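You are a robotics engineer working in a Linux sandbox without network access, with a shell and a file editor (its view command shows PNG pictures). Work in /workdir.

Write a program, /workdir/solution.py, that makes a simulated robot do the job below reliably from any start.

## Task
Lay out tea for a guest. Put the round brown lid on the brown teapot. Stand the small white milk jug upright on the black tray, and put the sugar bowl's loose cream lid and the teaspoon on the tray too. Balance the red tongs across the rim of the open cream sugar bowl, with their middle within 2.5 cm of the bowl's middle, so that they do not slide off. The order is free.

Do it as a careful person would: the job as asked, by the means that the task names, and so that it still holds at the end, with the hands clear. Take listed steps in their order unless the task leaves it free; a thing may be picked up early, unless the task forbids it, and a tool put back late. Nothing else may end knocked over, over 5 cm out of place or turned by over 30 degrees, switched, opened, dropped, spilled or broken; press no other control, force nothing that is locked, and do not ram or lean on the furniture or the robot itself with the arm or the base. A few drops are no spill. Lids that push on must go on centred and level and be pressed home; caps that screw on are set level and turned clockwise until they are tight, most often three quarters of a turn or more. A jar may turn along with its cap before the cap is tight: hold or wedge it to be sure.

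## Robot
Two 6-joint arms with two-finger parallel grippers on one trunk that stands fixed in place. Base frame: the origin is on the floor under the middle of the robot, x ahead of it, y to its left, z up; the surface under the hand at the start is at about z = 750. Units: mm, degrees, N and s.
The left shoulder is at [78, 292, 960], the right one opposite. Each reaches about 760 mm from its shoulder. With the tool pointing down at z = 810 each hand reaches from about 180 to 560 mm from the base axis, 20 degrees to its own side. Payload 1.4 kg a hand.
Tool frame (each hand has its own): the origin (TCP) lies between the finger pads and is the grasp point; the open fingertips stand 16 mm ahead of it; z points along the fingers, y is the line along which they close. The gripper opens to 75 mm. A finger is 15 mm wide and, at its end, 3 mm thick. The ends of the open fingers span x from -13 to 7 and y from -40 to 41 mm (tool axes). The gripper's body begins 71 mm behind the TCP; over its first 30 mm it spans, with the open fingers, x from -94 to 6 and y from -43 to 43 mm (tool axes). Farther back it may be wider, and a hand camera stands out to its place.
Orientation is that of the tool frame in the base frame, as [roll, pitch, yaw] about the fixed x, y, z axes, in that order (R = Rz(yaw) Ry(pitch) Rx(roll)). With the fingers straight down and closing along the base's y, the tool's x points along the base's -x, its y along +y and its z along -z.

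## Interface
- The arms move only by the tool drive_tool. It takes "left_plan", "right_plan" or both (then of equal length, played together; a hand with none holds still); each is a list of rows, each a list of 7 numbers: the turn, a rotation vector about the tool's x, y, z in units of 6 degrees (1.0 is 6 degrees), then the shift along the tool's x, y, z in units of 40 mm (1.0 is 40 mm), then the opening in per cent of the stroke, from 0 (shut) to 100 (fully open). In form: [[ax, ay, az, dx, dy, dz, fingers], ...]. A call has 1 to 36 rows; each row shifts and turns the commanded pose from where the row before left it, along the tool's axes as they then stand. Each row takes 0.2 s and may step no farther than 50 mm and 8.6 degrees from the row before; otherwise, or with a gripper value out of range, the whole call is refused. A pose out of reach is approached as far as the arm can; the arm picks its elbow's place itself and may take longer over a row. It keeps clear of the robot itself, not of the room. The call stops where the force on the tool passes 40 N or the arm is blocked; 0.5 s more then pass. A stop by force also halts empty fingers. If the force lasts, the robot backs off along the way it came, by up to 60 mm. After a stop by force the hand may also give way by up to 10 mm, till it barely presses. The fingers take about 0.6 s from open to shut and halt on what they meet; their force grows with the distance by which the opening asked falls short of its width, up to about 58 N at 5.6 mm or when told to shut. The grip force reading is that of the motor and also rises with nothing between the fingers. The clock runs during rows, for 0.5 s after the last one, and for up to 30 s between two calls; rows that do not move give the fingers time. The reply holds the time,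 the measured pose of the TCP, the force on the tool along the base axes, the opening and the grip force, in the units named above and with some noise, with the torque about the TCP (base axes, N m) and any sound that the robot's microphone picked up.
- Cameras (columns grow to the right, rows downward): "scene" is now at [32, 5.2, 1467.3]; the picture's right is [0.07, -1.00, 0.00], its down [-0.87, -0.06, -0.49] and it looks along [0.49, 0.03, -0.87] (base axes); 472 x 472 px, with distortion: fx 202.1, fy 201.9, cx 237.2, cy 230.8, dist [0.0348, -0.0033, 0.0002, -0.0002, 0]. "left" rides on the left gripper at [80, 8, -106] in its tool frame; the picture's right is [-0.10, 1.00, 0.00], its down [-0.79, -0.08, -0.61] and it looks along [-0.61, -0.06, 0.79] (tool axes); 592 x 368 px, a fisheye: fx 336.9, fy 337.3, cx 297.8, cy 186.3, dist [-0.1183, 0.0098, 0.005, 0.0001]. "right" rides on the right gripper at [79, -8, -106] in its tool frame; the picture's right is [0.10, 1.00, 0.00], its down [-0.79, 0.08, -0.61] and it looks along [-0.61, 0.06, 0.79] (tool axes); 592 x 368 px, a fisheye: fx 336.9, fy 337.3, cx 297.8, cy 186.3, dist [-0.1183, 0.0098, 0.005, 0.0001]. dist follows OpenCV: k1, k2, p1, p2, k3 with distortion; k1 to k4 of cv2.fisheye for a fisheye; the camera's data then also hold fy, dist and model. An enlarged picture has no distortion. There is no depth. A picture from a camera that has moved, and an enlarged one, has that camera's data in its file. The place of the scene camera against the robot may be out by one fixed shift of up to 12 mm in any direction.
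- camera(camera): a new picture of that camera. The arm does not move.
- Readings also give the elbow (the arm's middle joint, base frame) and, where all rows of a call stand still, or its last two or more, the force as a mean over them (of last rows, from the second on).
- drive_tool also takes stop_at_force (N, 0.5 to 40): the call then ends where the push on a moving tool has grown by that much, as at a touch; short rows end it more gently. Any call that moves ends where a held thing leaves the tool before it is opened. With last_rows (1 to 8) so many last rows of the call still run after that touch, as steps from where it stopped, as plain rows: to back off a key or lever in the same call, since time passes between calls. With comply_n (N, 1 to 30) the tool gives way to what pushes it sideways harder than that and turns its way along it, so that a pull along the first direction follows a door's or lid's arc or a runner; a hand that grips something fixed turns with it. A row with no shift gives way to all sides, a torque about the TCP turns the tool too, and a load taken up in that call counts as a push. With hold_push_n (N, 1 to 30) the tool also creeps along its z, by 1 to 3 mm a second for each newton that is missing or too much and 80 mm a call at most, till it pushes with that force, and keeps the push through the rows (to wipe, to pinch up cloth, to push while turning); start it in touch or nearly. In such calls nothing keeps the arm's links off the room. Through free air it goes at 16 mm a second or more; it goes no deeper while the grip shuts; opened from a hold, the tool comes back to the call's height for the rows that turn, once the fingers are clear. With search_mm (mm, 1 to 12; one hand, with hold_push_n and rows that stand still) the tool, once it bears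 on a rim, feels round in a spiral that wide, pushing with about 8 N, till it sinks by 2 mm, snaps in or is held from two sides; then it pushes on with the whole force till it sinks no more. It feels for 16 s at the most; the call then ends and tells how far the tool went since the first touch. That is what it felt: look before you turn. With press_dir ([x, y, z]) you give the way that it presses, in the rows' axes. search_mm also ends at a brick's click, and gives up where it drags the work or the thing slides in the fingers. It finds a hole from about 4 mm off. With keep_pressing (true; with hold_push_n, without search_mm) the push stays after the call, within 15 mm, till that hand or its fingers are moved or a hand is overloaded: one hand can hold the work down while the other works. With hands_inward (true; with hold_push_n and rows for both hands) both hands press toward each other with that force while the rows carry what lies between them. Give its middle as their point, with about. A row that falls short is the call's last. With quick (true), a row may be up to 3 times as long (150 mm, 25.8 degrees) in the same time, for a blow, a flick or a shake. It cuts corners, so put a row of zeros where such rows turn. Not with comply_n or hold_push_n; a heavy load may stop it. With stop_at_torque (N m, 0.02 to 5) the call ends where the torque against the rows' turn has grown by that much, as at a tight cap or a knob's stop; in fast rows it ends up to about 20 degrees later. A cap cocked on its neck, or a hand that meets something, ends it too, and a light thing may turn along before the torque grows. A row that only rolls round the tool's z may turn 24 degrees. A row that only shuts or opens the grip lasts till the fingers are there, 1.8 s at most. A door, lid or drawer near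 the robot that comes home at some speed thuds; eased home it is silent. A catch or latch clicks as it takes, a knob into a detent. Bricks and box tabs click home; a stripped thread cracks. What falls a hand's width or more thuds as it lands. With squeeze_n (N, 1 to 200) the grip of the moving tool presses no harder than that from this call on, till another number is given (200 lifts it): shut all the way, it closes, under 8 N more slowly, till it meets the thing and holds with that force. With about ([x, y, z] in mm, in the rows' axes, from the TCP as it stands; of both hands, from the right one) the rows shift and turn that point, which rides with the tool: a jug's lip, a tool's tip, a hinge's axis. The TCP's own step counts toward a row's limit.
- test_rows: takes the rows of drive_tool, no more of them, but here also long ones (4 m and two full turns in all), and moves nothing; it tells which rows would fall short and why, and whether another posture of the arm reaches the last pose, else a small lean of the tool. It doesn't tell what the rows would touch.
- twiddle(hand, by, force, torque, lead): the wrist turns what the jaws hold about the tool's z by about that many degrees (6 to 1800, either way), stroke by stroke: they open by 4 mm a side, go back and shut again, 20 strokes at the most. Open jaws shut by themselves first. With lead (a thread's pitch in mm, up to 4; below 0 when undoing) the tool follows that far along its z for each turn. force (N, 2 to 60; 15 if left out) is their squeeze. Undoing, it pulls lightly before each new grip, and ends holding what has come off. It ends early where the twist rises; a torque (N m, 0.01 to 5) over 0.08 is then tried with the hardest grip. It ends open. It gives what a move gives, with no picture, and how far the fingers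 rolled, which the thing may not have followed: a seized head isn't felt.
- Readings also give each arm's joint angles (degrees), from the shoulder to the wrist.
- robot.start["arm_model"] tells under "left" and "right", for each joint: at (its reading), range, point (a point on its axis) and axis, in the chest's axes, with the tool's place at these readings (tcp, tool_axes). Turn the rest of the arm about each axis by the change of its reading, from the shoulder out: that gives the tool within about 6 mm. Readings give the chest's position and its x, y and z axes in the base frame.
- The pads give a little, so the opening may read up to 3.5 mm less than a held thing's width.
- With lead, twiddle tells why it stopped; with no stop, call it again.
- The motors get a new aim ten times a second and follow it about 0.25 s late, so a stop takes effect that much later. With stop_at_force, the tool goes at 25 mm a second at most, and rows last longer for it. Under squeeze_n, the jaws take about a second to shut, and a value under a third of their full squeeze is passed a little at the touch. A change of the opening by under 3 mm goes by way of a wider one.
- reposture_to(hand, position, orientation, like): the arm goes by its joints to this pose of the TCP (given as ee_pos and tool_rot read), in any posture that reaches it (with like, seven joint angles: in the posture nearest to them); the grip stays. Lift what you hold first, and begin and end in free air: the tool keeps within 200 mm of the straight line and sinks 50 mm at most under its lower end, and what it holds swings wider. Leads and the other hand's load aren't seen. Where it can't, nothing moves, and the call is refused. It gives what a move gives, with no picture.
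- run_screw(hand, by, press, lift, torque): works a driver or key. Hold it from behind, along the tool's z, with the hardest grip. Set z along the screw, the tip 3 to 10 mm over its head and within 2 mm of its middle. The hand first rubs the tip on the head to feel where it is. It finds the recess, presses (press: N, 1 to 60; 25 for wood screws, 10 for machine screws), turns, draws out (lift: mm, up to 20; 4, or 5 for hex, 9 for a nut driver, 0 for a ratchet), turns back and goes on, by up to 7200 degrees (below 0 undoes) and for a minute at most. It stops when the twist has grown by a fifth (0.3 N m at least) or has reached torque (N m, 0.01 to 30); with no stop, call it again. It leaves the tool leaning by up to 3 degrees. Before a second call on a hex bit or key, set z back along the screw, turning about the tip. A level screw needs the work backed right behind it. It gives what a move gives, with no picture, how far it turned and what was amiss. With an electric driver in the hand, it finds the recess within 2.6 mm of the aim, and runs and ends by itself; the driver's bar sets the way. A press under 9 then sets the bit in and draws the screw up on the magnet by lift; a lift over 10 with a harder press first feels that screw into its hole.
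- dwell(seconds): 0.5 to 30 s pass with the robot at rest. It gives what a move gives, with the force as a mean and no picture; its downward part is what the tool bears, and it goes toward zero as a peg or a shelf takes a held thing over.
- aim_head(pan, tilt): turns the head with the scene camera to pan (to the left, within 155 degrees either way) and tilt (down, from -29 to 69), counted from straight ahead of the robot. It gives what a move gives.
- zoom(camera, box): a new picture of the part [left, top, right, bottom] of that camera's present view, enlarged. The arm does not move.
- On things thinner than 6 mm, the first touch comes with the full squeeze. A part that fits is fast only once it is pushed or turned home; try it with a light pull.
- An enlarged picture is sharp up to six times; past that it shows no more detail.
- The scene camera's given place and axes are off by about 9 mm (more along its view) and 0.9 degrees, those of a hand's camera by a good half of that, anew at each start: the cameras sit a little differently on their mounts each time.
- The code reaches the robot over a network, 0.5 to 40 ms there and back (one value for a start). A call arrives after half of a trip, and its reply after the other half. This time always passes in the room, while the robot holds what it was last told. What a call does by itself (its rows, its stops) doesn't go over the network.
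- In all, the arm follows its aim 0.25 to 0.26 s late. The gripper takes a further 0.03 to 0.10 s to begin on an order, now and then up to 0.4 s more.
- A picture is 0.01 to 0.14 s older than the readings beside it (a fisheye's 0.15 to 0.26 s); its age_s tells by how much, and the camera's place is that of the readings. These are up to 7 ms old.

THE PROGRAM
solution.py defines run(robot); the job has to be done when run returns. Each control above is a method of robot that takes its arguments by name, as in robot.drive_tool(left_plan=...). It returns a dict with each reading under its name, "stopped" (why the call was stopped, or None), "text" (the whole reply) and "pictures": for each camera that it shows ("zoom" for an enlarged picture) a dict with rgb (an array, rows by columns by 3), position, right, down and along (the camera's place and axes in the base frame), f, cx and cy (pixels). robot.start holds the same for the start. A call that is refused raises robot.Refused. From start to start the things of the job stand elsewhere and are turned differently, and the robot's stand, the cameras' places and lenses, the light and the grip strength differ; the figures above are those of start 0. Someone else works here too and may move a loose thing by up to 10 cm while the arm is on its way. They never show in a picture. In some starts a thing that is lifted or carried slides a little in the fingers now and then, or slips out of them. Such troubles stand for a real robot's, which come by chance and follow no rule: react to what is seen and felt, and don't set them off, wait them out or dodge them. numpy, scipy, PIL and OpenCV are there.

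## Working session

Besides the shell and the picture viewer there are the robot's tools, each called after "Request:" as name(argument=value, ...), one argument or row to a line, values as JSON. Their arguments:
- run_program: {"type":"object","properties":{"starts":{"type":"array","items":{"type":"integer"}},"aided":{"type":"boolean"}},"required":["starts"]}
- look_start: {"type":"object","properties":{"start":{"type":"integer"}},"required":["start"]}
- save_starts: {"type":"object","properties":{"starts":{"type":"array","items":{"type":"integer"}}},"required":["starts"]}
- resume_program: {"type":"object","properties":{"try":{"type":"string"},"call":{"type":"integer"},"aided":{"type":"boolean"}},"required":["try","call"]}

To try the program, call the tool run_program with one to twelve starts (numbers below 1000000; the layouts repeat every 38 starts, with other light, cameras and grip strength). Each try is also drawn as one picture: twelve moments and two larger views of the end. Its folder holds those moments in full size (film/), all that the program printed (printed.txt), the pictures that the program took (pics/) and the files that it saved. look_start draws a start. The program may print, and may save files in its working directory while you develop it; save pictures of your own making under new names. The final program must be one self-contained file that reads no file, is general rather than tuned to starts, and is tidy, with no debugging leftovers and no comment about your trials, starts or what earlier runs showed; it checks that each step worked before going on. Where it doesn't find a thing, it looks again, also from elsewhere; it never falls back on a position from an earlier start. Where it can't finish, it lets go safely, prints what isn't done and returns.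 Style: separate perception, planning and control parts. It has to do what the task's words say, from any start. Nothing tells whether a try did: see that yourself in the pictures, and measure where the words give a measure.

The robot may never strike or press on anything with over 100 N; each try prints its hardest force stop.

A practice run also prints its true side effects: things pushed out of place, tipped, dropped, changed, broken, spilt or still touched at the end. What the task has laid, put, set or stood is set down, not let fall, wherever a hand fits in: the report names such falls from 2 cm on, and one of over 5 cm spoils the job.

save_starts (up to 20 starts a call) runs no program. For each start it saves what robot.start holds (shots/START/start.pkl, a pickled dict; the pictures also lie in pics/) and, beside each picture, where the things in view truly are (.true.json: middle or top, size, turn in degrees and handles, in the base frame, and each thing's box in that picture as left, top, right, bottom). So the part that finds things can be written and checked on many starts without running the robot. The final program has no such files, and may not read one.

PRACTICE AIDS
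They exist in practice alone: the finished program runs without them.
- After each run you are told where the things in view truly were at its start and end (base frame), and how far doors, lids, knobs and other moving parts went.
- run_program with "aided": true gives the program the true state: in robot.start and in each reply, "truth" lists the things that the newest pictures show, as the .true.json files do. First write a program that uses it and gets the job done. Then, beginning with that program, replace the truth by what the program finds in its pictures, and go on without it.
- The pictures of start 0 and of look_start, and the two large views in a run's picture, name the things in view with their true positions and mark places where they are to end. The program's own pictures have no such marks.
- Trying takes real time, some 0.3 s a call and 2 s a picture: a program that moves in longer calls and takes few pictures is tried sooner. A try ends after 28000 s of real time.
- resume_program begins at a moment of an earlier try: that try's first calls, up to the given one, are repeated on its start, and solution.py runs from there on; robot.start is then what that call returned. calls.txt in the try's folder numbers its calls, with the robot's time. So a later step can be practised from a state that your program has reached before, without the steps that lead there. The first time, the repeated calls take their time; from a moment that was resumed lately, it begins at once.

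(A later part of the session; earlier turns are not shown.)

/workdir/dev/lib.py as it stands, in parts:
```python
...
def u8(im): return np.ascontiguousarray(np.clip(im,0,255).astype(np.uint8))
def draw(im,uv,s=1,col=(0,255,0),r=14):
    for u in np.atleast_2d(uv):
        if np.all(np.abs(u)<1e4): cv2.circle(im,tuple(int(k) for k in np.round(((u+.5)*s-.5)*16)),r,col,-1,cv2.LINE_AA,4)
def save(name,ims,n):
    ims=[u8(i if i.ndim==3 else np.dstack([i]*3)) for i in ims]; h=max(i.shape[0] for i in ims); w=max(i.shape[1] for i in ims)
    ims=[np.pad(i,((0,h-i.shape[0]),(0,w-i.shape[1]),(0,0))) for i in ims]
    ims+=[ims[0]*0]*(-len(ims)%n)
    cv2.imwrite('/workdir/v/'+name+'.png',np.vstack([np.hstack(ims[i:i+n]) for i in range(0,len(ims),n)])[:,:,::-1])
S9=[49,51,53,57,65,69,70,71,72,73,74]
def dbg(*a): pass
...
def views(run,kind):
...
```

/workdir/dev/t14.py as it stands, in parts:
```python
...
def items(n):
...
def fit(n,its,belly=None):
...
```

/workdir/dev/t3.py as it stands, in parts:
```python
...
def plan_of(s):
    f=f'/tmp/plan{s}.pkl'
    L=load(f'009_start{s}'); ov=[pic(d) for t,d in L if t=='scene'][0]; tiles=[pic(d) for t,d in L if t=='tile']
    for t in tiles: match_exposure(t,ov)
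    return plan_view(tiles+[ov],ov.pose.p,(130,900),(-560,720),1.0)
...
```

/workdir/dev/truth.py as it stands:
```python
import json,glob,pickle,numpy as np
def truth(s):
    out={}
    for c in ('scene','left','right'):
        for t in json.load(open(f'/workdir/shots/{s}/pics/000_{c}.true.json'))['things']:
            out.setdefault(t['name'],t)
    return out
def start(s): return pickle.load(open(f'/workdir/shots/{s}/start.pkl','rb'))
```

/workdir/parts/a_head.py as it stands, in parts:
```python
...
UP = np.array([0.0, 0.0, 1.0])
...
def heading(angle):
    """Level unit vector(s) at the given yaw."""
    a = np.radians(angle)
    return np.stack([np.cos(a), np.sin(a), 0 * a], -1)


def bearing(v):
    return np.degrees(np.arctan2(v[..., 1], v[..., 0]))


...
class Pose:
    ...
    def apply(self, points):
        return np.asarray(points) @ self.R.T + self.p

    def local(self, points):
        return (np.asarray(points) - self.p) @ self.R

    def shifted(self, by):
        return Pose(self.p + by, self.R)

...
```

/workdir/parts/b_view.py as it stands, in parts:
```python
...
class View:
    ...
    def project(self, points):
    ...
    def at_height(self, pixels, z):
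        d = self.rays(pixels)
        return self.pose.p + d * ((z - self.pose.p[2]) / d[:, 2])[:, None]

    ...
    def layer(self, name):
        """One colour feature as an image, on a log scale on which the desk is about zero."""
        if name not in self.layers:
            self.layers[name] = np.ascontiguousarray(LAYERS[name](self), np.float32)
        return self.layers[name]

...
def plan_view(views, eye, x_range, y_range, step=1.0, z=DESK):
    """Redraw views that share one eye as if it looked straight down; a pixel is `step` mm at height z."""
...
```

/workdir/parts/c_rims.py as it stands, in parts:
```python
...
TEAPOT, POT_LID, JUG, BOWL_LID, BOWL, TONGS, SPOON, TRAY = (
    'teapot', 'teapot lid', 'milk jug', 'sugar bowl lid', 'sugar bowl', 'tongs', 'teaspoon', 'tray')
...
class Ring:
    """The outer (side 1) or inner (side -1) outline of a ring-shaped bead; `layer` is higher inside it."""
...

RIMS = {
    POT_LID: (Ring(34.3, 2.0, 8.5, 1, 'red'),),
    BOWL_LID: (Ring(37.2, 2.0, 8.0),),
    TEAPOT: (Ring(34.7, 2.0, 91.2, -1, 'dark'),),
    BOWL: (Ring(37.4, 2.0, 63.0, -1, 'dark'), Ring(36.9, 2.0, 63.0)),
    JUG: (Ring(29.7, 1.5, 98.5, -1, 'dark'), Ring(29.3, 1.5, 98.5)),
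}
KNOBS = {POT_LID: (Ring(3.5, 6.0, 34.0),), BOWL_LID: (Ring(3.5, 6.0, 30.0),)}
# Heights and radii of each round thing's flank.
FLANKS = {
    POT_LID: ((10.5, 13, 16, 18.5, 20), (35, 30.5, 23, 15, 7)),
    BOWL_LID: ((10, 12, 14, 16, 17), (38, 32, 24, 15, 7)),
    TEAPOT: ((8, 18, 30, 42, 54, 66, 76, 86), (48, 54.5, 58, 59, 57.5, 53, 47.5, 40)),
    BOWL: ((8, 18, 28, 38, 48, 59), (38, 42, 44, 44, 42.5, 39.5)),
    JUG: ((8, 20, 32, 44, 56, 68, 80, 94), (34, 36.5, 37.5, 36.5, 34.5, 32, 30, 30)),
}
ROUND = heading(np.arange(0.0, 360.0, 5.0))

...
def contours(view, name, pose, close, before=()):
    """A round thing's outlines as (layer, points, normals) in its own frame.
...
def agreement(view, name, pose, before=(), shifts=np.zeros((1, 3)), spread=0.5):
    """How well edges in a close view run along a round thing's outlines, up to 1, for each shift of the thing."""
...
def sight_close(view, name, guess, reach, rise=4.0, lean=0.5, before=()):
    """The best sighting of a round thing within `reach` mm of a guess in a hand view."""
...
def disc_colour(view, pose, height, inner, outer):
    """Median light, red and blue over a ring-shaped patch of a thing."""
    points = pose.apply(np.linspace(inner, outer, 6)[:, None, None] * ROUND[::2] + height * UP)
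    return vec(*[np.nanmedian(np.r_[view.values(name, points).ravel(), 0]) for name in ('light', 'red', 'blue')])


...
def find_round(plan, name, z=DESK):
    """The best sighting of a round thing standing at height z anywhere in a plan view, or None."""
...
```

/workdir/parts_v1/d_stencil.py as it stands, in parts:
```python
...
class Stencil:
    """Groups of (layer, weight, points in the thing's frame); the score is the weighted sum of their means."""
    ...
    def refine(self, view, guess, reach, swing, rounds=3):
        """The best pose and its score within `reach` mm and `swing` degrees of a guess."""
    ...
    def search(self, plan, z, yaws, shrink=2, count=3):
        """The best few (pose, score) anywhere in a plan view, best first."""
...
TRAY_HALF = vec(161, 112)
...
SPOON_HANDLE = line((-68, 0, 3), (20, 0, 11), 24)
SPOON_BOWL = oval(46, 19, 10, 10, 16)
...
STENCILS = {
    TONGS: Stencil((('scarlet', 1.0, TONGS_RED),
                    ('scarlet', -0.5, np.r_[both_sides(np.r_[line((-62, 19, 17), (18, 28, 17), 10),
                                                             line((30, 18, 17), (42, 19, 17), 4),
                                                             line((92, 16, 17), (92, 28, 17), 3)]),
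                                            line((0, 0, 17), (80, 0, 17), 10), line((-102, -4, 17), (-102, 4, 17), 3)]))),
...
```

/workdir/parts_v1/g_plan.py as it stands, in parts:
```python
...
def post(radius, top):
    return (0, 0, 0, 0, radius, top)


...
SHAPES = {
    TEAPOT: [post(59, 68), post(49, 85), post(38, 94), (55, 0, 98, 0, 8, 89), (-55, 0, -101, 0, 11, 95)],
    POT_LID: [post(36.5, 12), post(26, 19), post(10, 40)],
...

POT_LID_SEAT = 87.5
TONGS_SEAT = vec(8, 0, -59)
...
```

View /workdir/v/a.png

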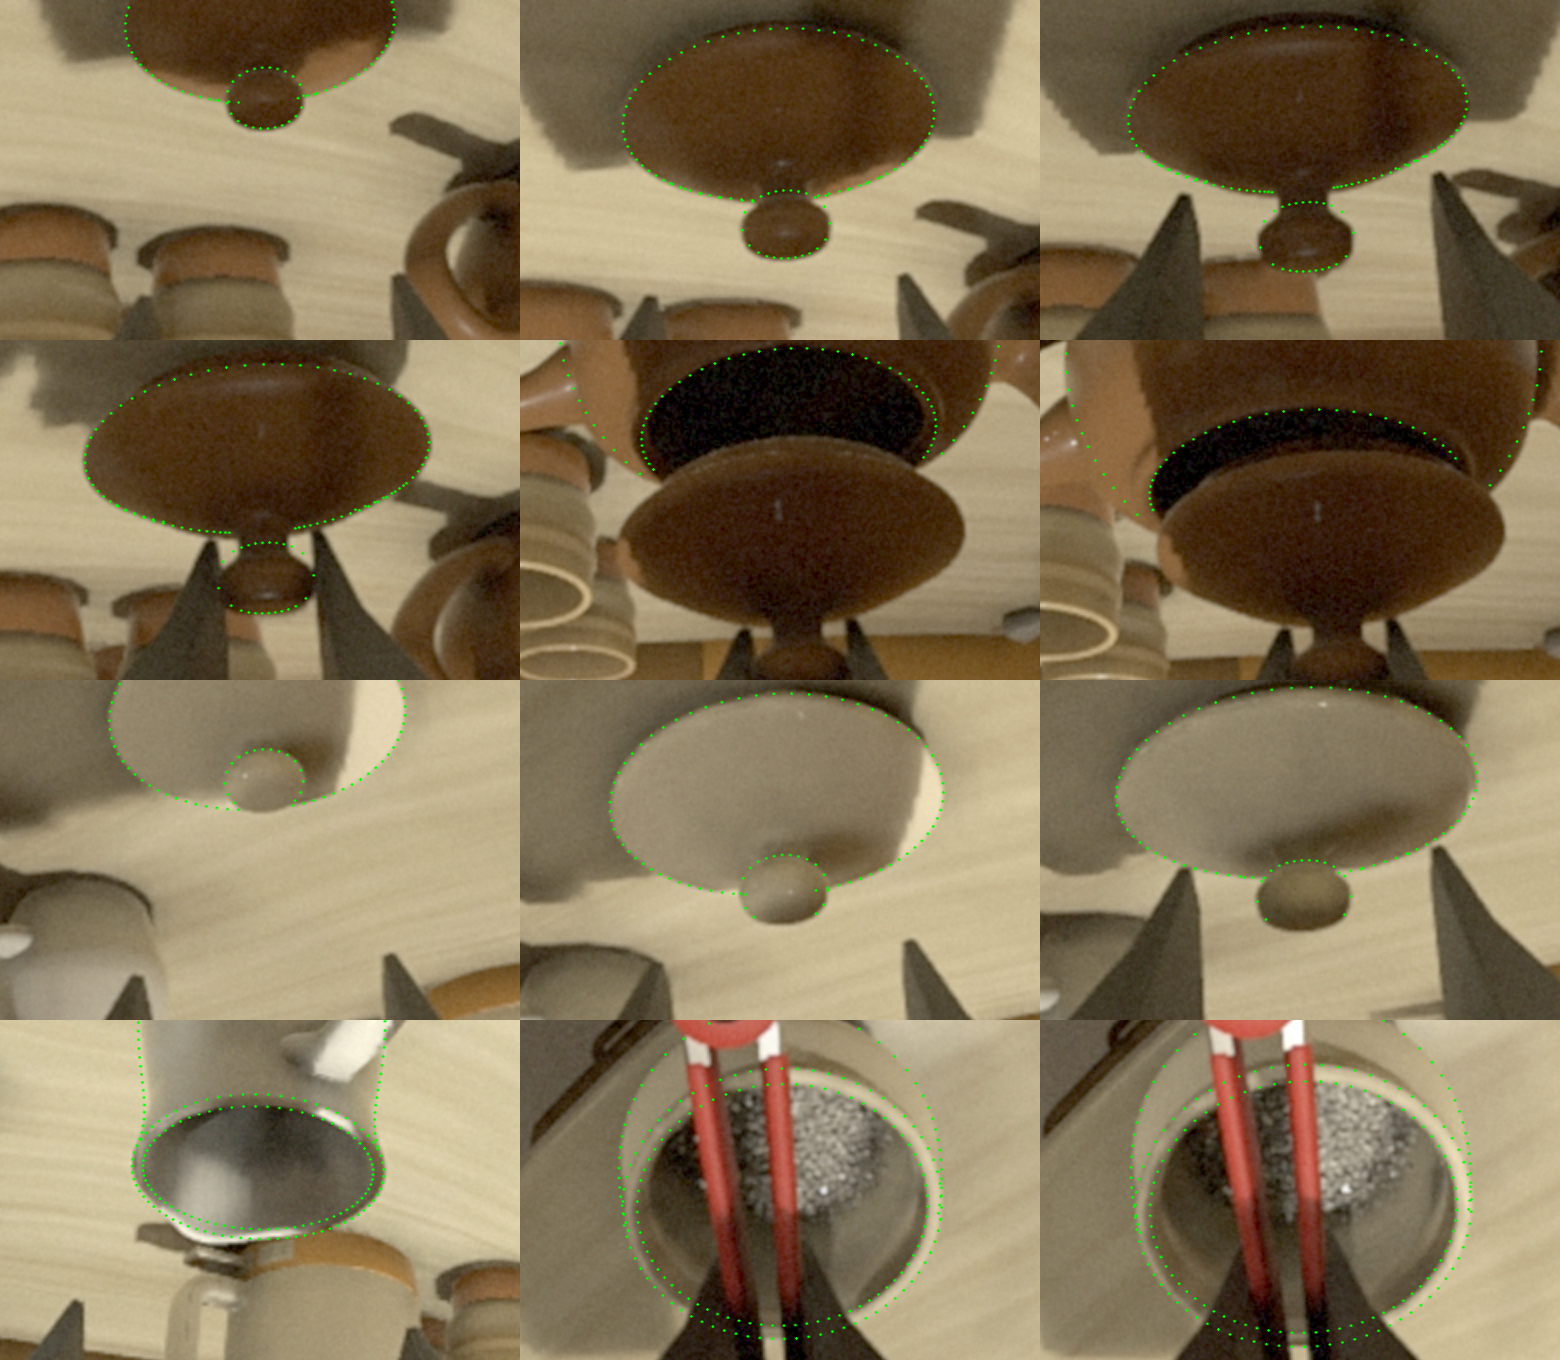

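```bash
cd /workdir/dev && grep -v ' J ' ../runs/013_start*/dbg.txt | cut -c1-100 | grep -v -e calib -e survey; cat > t15.py <<'E'
from lib import *
import re
for r,s in enumerate((1,3)):
    G=[]
    for l in open(f'../runs/013_start{s}/dbg.txt'):
        if 'FRICTION' in l: G.append([])
        if ' J ' in l: G[-1].append([eval(x) for x in re.findall(r'\[.*?\]',l)])
    for g in G:
        g=np.array(g); lag=(g[:,0]-g[:,1])[1:]; dq=np.diff(g[:,1],axis=0); out=''
        for j in range(6):
            p,m=lag[dq[:,j]>.15,j],lag[dq[:,j]<-.15,j]
            out+='| %+.2f(%.2f) %+.2f(%.2f) '%(p.mean(),p.std(),m.mean(),m.std())
        print(s,out)
g=np.array(G[0]); 
for a,b in zip(g[:-1],g[1:]): print((b[0]-a[0])[:4],(b[1]-a[1])[:4],(b[0]-b[1])[:4])
E
python3 t15.py 2>/dev/null
```

```text
../runs/013_start1/dbg.txt:43 45.9 view teapot 14
../runs/013_start1/dbg.txt:44 49.1 FRICTION
../runs/013_start1/dbg.txt:67 72.0 FRICTION
../runs/013_start1/dbg.txt:90 94.7 FRICTION
../runs/013_start3/dbg.txt:41 42.7 FRICTION
../runs/013_start3/dbg.txt:64 65.0 FRICTION
../runs/013_start3/dbg.txt:87 87.0 FRICTION
../runs/013_start3/dbg.txt:113 112.4 view milk jug 14
../runs/013_start3/dbg.txt:116 116.6 view milk jug 22
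../runs/013_start3/dbg.txt:120 127.3 view sugar bowl 22
1 | +0.33(0.08) +0.08(0.22) | +0.72(0.24) -0.71(0.22) | -0.59(0.40) -0.59(0.26) | +0.43(0.39) +0.13(0.35) | +0.03(0.15) -0.35(0.12) | +0.07(0.16) -0.33(0.20) 
1 | +0.41(0.14) -0.06(0.13) | +0.79(0.39) -0.87(0.25) | -0.28(0.53) -0.52(0.52) | +0.53(0.41) -0.12(0.31) | -0.05(0.10) -0.34(0.21) | +0.14(0.17) -0.31(0.10) 
1 | +0.32(0.19) -0.05(0.21) | +0.43(0.09) -0.86(0.03) | -0.06(0.20) -0.59(0.28) | +0.45(0.19) +0.12(0.20) | +0.13(0.12) -0.32(0.20) | +0.02(0.22) -0.26(0.23) 
3 | +0.14(0.12) -0.17(0.11) | +0.57(0.20) -1.02(0.31) | +0.37(0.34) -0.43(0.22) | -0.01(0.22) -0.46(0.35) | +0.43(0.19) -0.11(0.15) | +0.24(0.15) -0.27(0.11) 
3 | +0.07(0.13) -0.23(0.07) | +0.98(0.41) -1.07(0.16) | -0.15(0.66) -0.58(0.65) | +0.20(0.32) -0.21(0.42) | +0.30(0.07) -0.13(0.17) | +0.28(0.17) -0.24(0.11) 
3 | +0.15(0.11) -0.18(0.07) | +0.61(0.14) -0.70(0.14) | +0.39(0.16) -0.17(0.15) | -0.07(0.16) -0.57(0.14) | +0.36(0.16) -0.31(0.19) | +0.23(0.20) -0.18(0.15) 
[ 0.62 -0.88 -1.58 -0.87] [ 0.42  0.13 -1.46 -0.58] [ 0.26 -0.08 -0.72 -0.25]
[-0.21 -1.35 -0.62 -0.61] [-0.07 -0.35 -0.98 -0.38] [ 0.12 -1.09 -0.37 -0.48]
[-0.11  2.05 -0.42  0.41] [ 0.05  0.25 -0.29 -0.06] [-0.04  0.72 -0.5  -0.02]
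[-0.68 -1.66 -0.36  0.3 ] [-0.6  -0.12 -0.39  0.22] [-0.13 -0.81 -0.47  0.06]
[ 0.25  0.44  0.71 -0.35] [ 0.08 -0.08  0.25 -0.37] [ 0.05 -0.3  -0.01  0.08]
[ 0.43 -0.36  1.12  0.52] [0.26 0.02 0.93 0.26] [ 0.22 -0.67  0.19  0.34]
[1.3  3.85 3.41 1.85] [1.27 2.38 3.4  2.01] [0.25 0.79 0.2  0.18]
[-0.28  0.73 -2.83  0.1 ] [ 0.03  0.85 -2.11  0.36] [-0.06  0.68 -0.52 -0.08]
[-0.38 -0.81 -0.51  0.18] [-0.26 -0.08 -0.6   0.08] [-0.17 -0.05 -0.43  0.02]
[-0.38  2.41  2.53  0.4 ] [-0.41  2.07  1.43  0.71] [-0.14  0.29  0.67 -0.28]
[ 0.84 -2.03  2.93 -2.61] [ 0.47 -0.27  2.68 -1.84] [ 0.23 -1.47  0.92 -1.06]
[-0.19  3.09 -0.6  -1.06] [ 0.09  1.02  0.43 -1.73] [-0.05  0.6  -0.1  -0.39]
[ 0.37 -0.09  1.51 -1.03] [ 0.11  0.21  0.75 -0.77] [ 0.21  0.3   0.66 -0.64]
[ 0.67 -1.63 -2.    0.56] [ 0.92 -0.24 -0.66  0.  ] [-0.04 -1.09 -0.69 -0.08]
[-1.61 -3.31  0.19  1.68] [-1.55 -3.89 -0.23  1.42] [-0.1  -0.5  -0.27  0.18]
[ 0.7  -2.43 -2.04  0.79] [ 0.51 -2.17 -1.65  0.96] [ 0.09 -0.77 -0.66  0.02]
[-0.12  0.22  0.02  0.74] [ 0.08 -0.01 -0.09  0.66] [-0.12 -0.53 -0.55  0.1 ]
[-0.02  0.72  0.21 -0.13] [-0.08  0.07 -0.31  0.34] [-0.06  0.13 -0.03 -0.37]
[-0.23 -0.2  -1.08 -0.32] [-0.19  0.   -1.06  0.07] [-0.1  -0.07 -0.04 -0.75]
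[-0.77  0.53  0.25  0.97] [-0.46 -0.03  0.13  0.49] [-0.41  0.48  0.08 -0.27]
[ 0.7  -2.73  1.25 -0.21] [ 0.33 -1.02  0.9  -0.07] [-0.04 -1.23  0.43 -0.41]
```

```bash
cd /workdir/dev && cat > t16.py <<'E'
from lib import *
ims=[]
for run,J in (('013_start1',{43:TEAPOT}),('011_start1',{43:TEAPOT,57:TEAPOT}),('013_start3',{113:JUG,116:JUG,120:BOWL})):
  for o in views(run,'hand'):
    if o['i'] not in J: continue
    v=o['view']; n=J[o['i']]; s=sight_close(v,n,o['things'][n],14); print(o['i'],n,round(s.support,2),s.pose.p,o['things'][n].p)
    c=np.clip(v.project(s.pose.apply(UP*50)).astype(int)-[100,85],0,999)
    im=u8(cv2.resize((v.rgb/255)**.6*255,None,fx=2.5,fy=2.5,interpolation=cv2.INTER_CUBIC))
    _,P,N=contours(v,n,s.pose,True)[0]; draw(im,v.project(s.pose.apply(P)),2.5,r=12); c=(c*2.5).astype(int)
    ims.append(im[c[1]:c[1]+425,c[0]:c[0]+500])
save('a',ims,3)
E
python3 t16.py
```

```text
43 teapot 0.58 [644.53 390.22 750.29] [642.28 388.52 750.  ]
43 teapot 0.65 [646.57 399.98 750.58] [643.74 388.17 750.  ]
57 teapot 0.68 [651.3  402.74 750.94] [643.74 388.17 750.  ]
113 milk jug 0.79 [546.11 -57.27 750.23] [546.37 -56.37 750.  ]
116 milk jug 0.75 [547.6  -57.58 749.74] [546.37 -56.37 750.  ]
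120 sugar bowl 0.78 [437.61 189.84 751.1 ] [436.45 194.03 750.  ]
```

View /workdir/v/a.png

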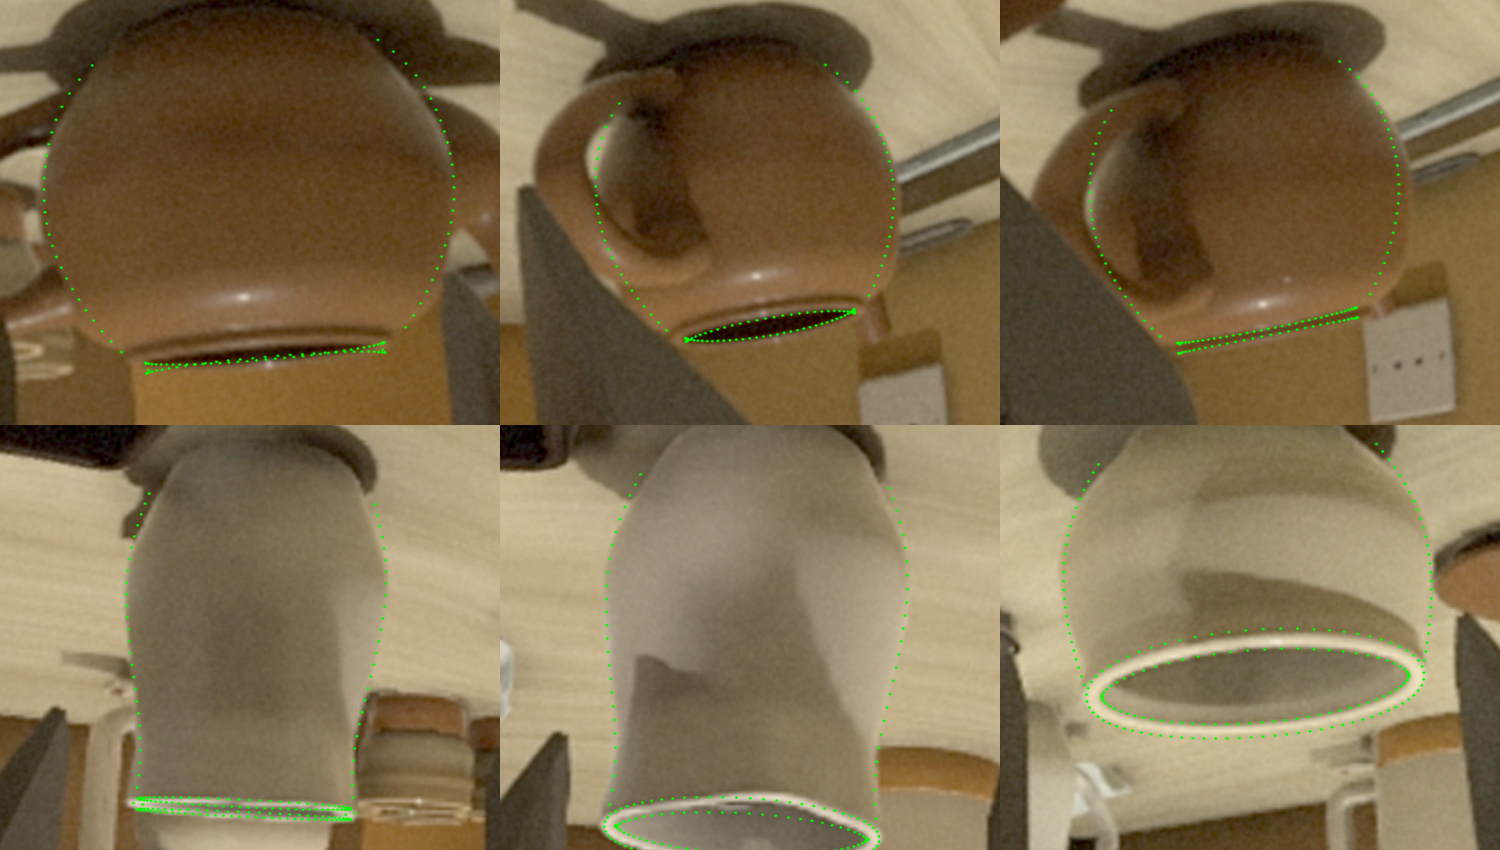

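```bash
cd /workdir/dev && cat > t17.py <<'E'
from t14 import *
import t14
FLANKS[TEAPOT]=((8,18,30,42,54,66,76,85),(42,49,55,58,58.6,56.5,52,44))
FLANKS[JUG]=(FLANKS[JUG][0],(31,35,37.5,36.5,34,31,29.3,29.6))
FLANKS[BOWL]=(FLANKS[BOWL][0],(35,41,44,44,42,39.7))
X={n:items(n) for n in (TEAPOT,JUG,BOWL)}
for run,J in (('013_start1',{43:TEAPOT}),('011_start1',{43:TEAPOT,47:TEAPOT,53:TEAPOT,57:TEAPOT}),('013_start3',{113:JUG,116:JUG,120:BOWL})):
  for o in views(run,'hand'):
    if o['i'] in J: n=J[o['i']]; X[n]+=[[o['view'],sight_close(o['view'],n,o['things'][n],16).pose,()]]*3
fit(TEAPOT,X[TEAPOT],[({7:.5,6:.5},58.3),({1:1,2:1},93.5)])
fit(JUG,X[JUG],[({8:1},37.5),({1:1},1.3),({4:1},1.3),({2:1},98.7),({5:1},98.7)])
fit(BOWL,X[BOWL],[({8:.5,9:.5},44.2),({1:1},1.7),({4:1},1.7),({2:1},63.3),({5:1},63.3)])
ims=[]
for v,p,b in X[TEAPOT][::3][-8:]:
    n=TEAPOT; print(p.p,agreement(v,n,p,b))
    c=np.clip(v.project(p.apply(UP*50)).astype(int)-[130,85],0,999)
    im=u8(cv2.resize((v.rgb/255)**.6*255,None,fx=1.7,fy=1.7,interpolation=cv2.INTER_CUBIC))
    _,P,N=contours(v,n,p,True,b)[0]; draw(im,v.project(p.apply(P)),1.7,r=12); c=(c*1.7).astype(int)
    ims.append(im[c[1]:c[1]+290,c[0]:c[0]+440])
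save('a',ims,4)
E
python3 t17.py
```

```text
teapot 25 sup 0.66 med 0.38 [34.37  1.85 91.65] [41.82 48.63 54.94 58.1  58.5  55.96 52.35 44.99]
teapot 25 sup 0.70 med 0.28 [33.61  1.37 92.13] [41.87 48.27 55.12 58.27 58.33 55.21 52.05 46.62]
milk jug 17 sup 0.77 med 1.01 [30.06  1.3  98.7  29.24  1.3  98.7 ] [31.34 34.86 37.5  36.58 34.04 31.04 29.45 30.13]
milk jug 17 sup 0.78 med 0.63 [32.35  1.3  98.7  28.8   1.3  98.7 ] [31.67 35.13 37.5  37.03 34.45 31.71 30.3  31.49]
sugar bowl 27 sup 0.80 med 0.72 [37.16  1.7  63.3  36.89  1.7  63.3 ] [35.08 40.94 44.31 44.09 41.55 39.44]
sugar bowl 27 sup 0.80 med 0.65 [37.31  1.7  63.3  36.91  1.7  63.3 ] [34.84 41.18 44.5  43.9  41.37 39.27]
[508.76 403.57 750.05] [0.82]
[639.55 393.6  747.02] [0.64]
[639.83 392.9  750.62] [0.73]
[638.9  389.2  747.21] [0.71]
[642.82 395.09 750.29] [0.68]
[644.69 403.07 748.85] [0.72]
[644.25 394.51 751.63] [0.4]
[645.82 398.96 750.04] [0.79]
```

View /workdir/v/a.png

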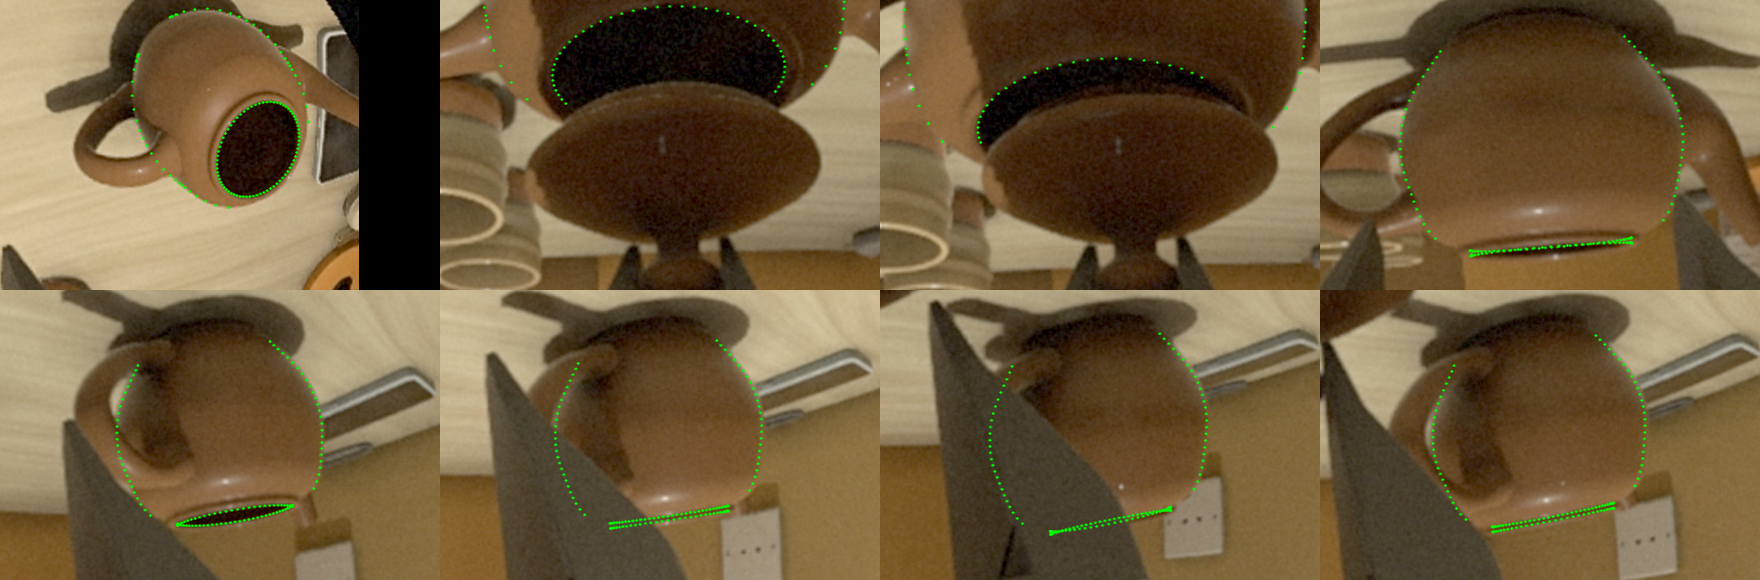

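```bash
cd /workdir && python3 - <<'E'
import re
s=open('parts/c_rims.py').read()
a=s.index('RIMS = {'); b=s.index('ROUND = ')
s=s[:a]+'''RIMS = {
    POT_LID: (Ring(33.9, 2.5, 7.8, 1, 'red'),),
    BOWL_LID: (Ring(36.8, 2.3, 7.9),),
    TEAPOT: (Ring(33.7, 1.4, 92.1, -1, 'dark'),),
    BOWL: (Ring(37.2, 1.7, 63.3, -1, 'dark'), Ring(37.0, 1.7, 63.3)),
    JUG: (Ring(29.8, 1.4, 98.6, -1, 'dark'), Ring(29.3, 1.4, 98.6)),
}
KNOBS = {POT_LID: (Ring(3.3, 6.0, 34.0),), BOWL_LID: (Ring(3.8, 5.7, 30.3),)}
# Heights and radii of each round thing's flank.
FLANKS = {
    POT_LID: ((10.5, 13, 16, 18.5, 20), (34.6, 29.7, 23.4, 15, 7)),
    BOWL_LID: ((10, 12, 14, 16, 17), (38, 32, 24, 15, 7)),
    TEAPOT: ((8, 18, 30, 42, 54, 66, 76, 84, 88), (41.9, 48.3, 55.1, 58.3, 58.3, 55.4, 52, 47.3, 42.5)),
    BOWL: ((8, 18, 28, 38, 48, 59), (35, 41.2, 44.4, 43.9, 41.4, 39.3)),
    JUG: ((8, 20, 32, 44, 56, 68, 80, 94), (31.5, 35, 37.5, 36.8, 34.2, 31.3, 29.6, 30)),
}
'''+s[b:]
open('parts/c_rims.py','w').write(s)
s=open('parts/g_plan.py').read().replace("[post(59, 68), post(49, 85), post(38, 94),","[post(59, 68), post(53, 81), post(47, 89), post(37, 94),").replace('POT_LID_SEAT = 87.5','POT_LID_SEAT = 84.0')
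open('parts/g_plan.py','w').write(s)
E
cd dev && cat t4.py | head -12; cat > t18.py <<'E'
from lib import *
from t3 import plan_of
from t4 import tpose
rng=np.random.default_rng(0); R={n:[[],[],[]] for n in RIMS}
for s in S9:
    P=plan_of(s)
    for n in RIMS:
        f=find_round(P,n)
        if not f: print('miss',s,n); continue
        R[n][0].append(sight_close(P,n,f.pose,8).support)
        for k in range(3): R[n][1].append(sight_close(P,n,f.pose.shifted(rng.uniform(25,90)*heading(rng.uniform(0,360))),8).support)
for n in R: print(n,np.sort(R[n][0]),np.sort(R[n][1])[-5:])
o=list(views('011_start1','plan'))[-1]; P=o['view']; T=o['things']; print({t['name']:(t.get('centre'),t.get('tilt')) for t in o['truth']})
im=u8((P.rgb/255)**.7*255)
for n in RIMS:
    b=[(POT_LID,T[POT_LID])] if n==TEAPOT else ()
    s=sight_close(P,n,T[n],12,lean=6 if n==POT_LID else .5,before=b); f=find_round(P,n); print(n,s.support,s.pose.p,s.pose.R[:,2],f and (f.support,f.pose.p),disc_colour(P,s.pose,RIMS[n][0].height,8,RIMS[n][0].radius-7))
    draw(im,P.project(s.pose.apply(contours(P,n,s.pose,True,b)[0][1]))[::2],r=6)
save('a',[im[100:720,200:1200]],1)
E
python3 t18.py
```

```text
from lib import *
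from t3 import plan_of
OFF={'teapot':2.8,'milk jug':-18.45}
def tpose(T,n):
    t=T[n];a=np.radians(t['yaw']);o=OFF.get(n,0); return standing(t['centre'][0]+o*np.cos(a),t['centre'][1]+o*np.sin(a),t['foot_top_z'][0],t['yaw'])
if __name__=='__main__':
  out={n:[] for n in RIMS}
  for s in S9:
    P=plan_of(s); T=truth(s)
    for n in RIMS:
        t0=time.time()
        V=rim_votes(P,n,standing(500,100)); h=RIMS[n][0].height
teapot lid [0.75 0.77 0.78 0.78 0.79 0.79 0.81 0.81 0.83 0.83 0.85] [0.21 0.22 0.22 0.24 0.33]
sugar bowl lid [0.63 0.79 0.8  0.81 0.81 0.82 0.84 0.84 0.85 0.86 0.86] [0.16 0.17 0.19 0.21 0.4 ]
teapot [0.69 0.74 0.75 0.76 0.77 0.78 0.8  0.8  0.81 0.81 0.82] [0.23 0.25 0.25 0.28 0.3 ]
sugar bowl [0.85 0.87 0.88 0.89 0.89 0.9  0.9  0.9  0.9  0.91 0.91] [0.15 0.16 0.17 0.33 0.45]
milk jug [0.72 0.74 0.74 0.74 0.74 0.75 0.76 0.76 0.76 0.76 0.76] [0.21 0.23 0.25 0.29 0.3 ]
{'teapot lid': ([638.0, 389.0, 857.0], 14), 'teapot': ([636.0, 390.0, 797.0], 0), 'milk jug': ([571.0, -52.0, 800.0], 0), 'tea tray': (None, None), 'sugar bowl lid': ([387.0, -209.0, 773.0], 0), 'teaspoon': ([396.0, -304.0, 762.0], 18), 'tongs': ([306.0, 128.0, 824.0], 0), 'sugar bowl': ([295.0, 130.0, 782.0], 0), 'leather tray': ([410.0, -270.0, 761.0], 0), 'tea bag': ([547.0, -510.0, 760.0], None)}
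teapot lid 0.4598791114507601 [658.19 398.44 823.96] [-0.04 -0.05  1.  ] None [-0.83  0.32 -0.67]
sugar bowl lid 0.8801635619263799 [ 380.84 -204.93  770.52] [-0.01 -0.    1.  ] (np.float64(1.0), array([ 391.1 , -210.98,  750.  ])) [ 0.32 -0.03  0.09]
teapot 0.6717863496349681 [642.57 388.63 750.21] [-0.01 -0.01  1.  ] (np.float64(0.5), array([ 447.1 , -354.55,  750.  ])) [-0.84  0.32 -0.67]
sugar bowl 0.5344619129036493 [301.72 132.34 740.84] [0. 0. 1.] None [-0.7   0.06 -0.05]
milk jug 0.7515868093521574 [592.71 -53.85 752.11] [-0. -0.  1.] (np.float64(0.7847222222222222), array([594.07, -54.13, 750.  ])) [-0.54 -0.05  0.17]
```

View /workdir/v/a.png

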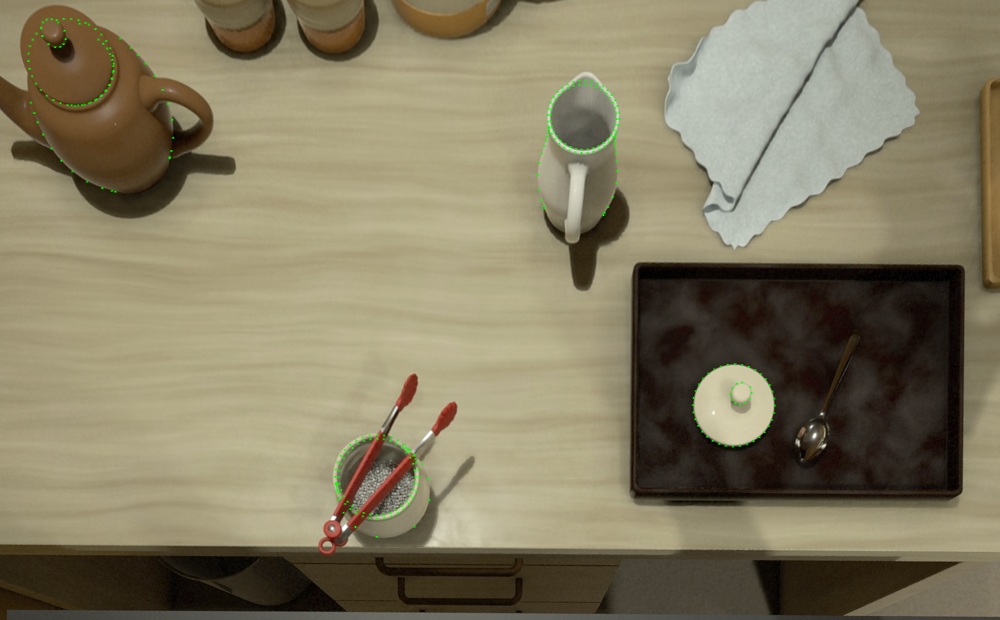

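```bash
cd /workdir/dev && cat > t19.py <<'E'
from lib import *
V=list(views('011_start1','plan')); o=V[-1]; P=o['view']; T=o['things']
S=STENCILS[SPOON]; S2=Stencil(tuple(g for g in S.groups if g[0]!='unlike desk'))
print(T[SPOON].p,bearing(T[SPOON].R[:,0])); p,sc=S2.refine(P,T[SPOON],16,12); print(p.p,bearing(p.R[:,0]),sc)
tr=T[TRAY]; 
for Q in (P,V[0]['view']):
    Q.valid&=(np.abs(tr.local(Q.at_height(np.stack(np.meshgrid(np.arange(1280.),np.arange(770.)),-1).reshape(-1,2),755))[:,:2])<TRAY_HALF-6).all(1).reshape(770,1280)
    print([(p.p.round(),round(s,2)) for p,s in S2.search(Q,755,np.arange(0,360,7.5),count=5)])
def crop(P,c):
    u=P.project(c).astype(int); return (slice(max(u[1]-110,0),u[1]+110),slice(max(u[0]-110,0),u[0]+110))
c=crop(P,T[SPOON].p); g=P.layer('grain'); ims=[(P.rgb[c]/255)**.6*255,P.layer('odd')[c]*255,np.hypot(g[...,0],g[...,1])[c]*255]
for o in views('011_start1','hand'):
    if o['i'] in (107,112,117):
        v=o['view']; p=o['things'][SPOON]; Q=plan_view([v],v.pose.p,(p.p[0]-110,p.p[0]+110),(p.p[1]-110,p.p[1]+110),z=757)
        q,sc=S.refine(Q,p,20,12); print(o['i'],q.p,bearing(q.R[:,0]),sc); g=Q.layer('grain'); im=u8(Q.rgb); draw(im,Q.project(q.apply(np.r_[SPOON_HANDLE,SPOON_BOWL])),r=6)
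        ims+=[im,Q.layer('odd')*255,np.hypot(g[...,0],g[...,1])*255]
save('a',[cv2.resize(i.astype(np.float32),None,fx=1.3,fy=1.3) for i in ims],6)
E
python3 t19.py
```

```text
[ 400.8  -314.65  755.  ] 161.43135444842778
[ 388.8  -324.87  755.  ] 149.43135444842778 0.5729385931522418
[(array([ 317., -264.,  755.]), np.float64(0.68)), (array([ 355., -246.,  755.]), np.float64(0.66)), (array([ 382., -267.,  755.]), np.float64(0.65)), (array([ 389., -320.,  755.]), np.float64(0.64)), (array([ 352., -337.,  755.]), np.float64(0.61))]
[(array([ 306., -167.,  755.]), np.float64(0.91)), (array([ 317., -353.,  755.]), np.float64(0.87)), (array([ 306., -178.,  755.]), np.float64(0.85)), (array([ 360., -406.,  755.]), np.float64(0.75)), (array([ 311., -257.,  755.]), np.float64(0.63))]
107 [326.22 -15.78 750.  ] -54.87500000000001 0.8384724356670739
112 [333.79 -12.32 750.  ] -64.125 0.8046800791254025
117 [307.79 -32.32 750.  ] -41.25000000000001 0.5677753323927904
```

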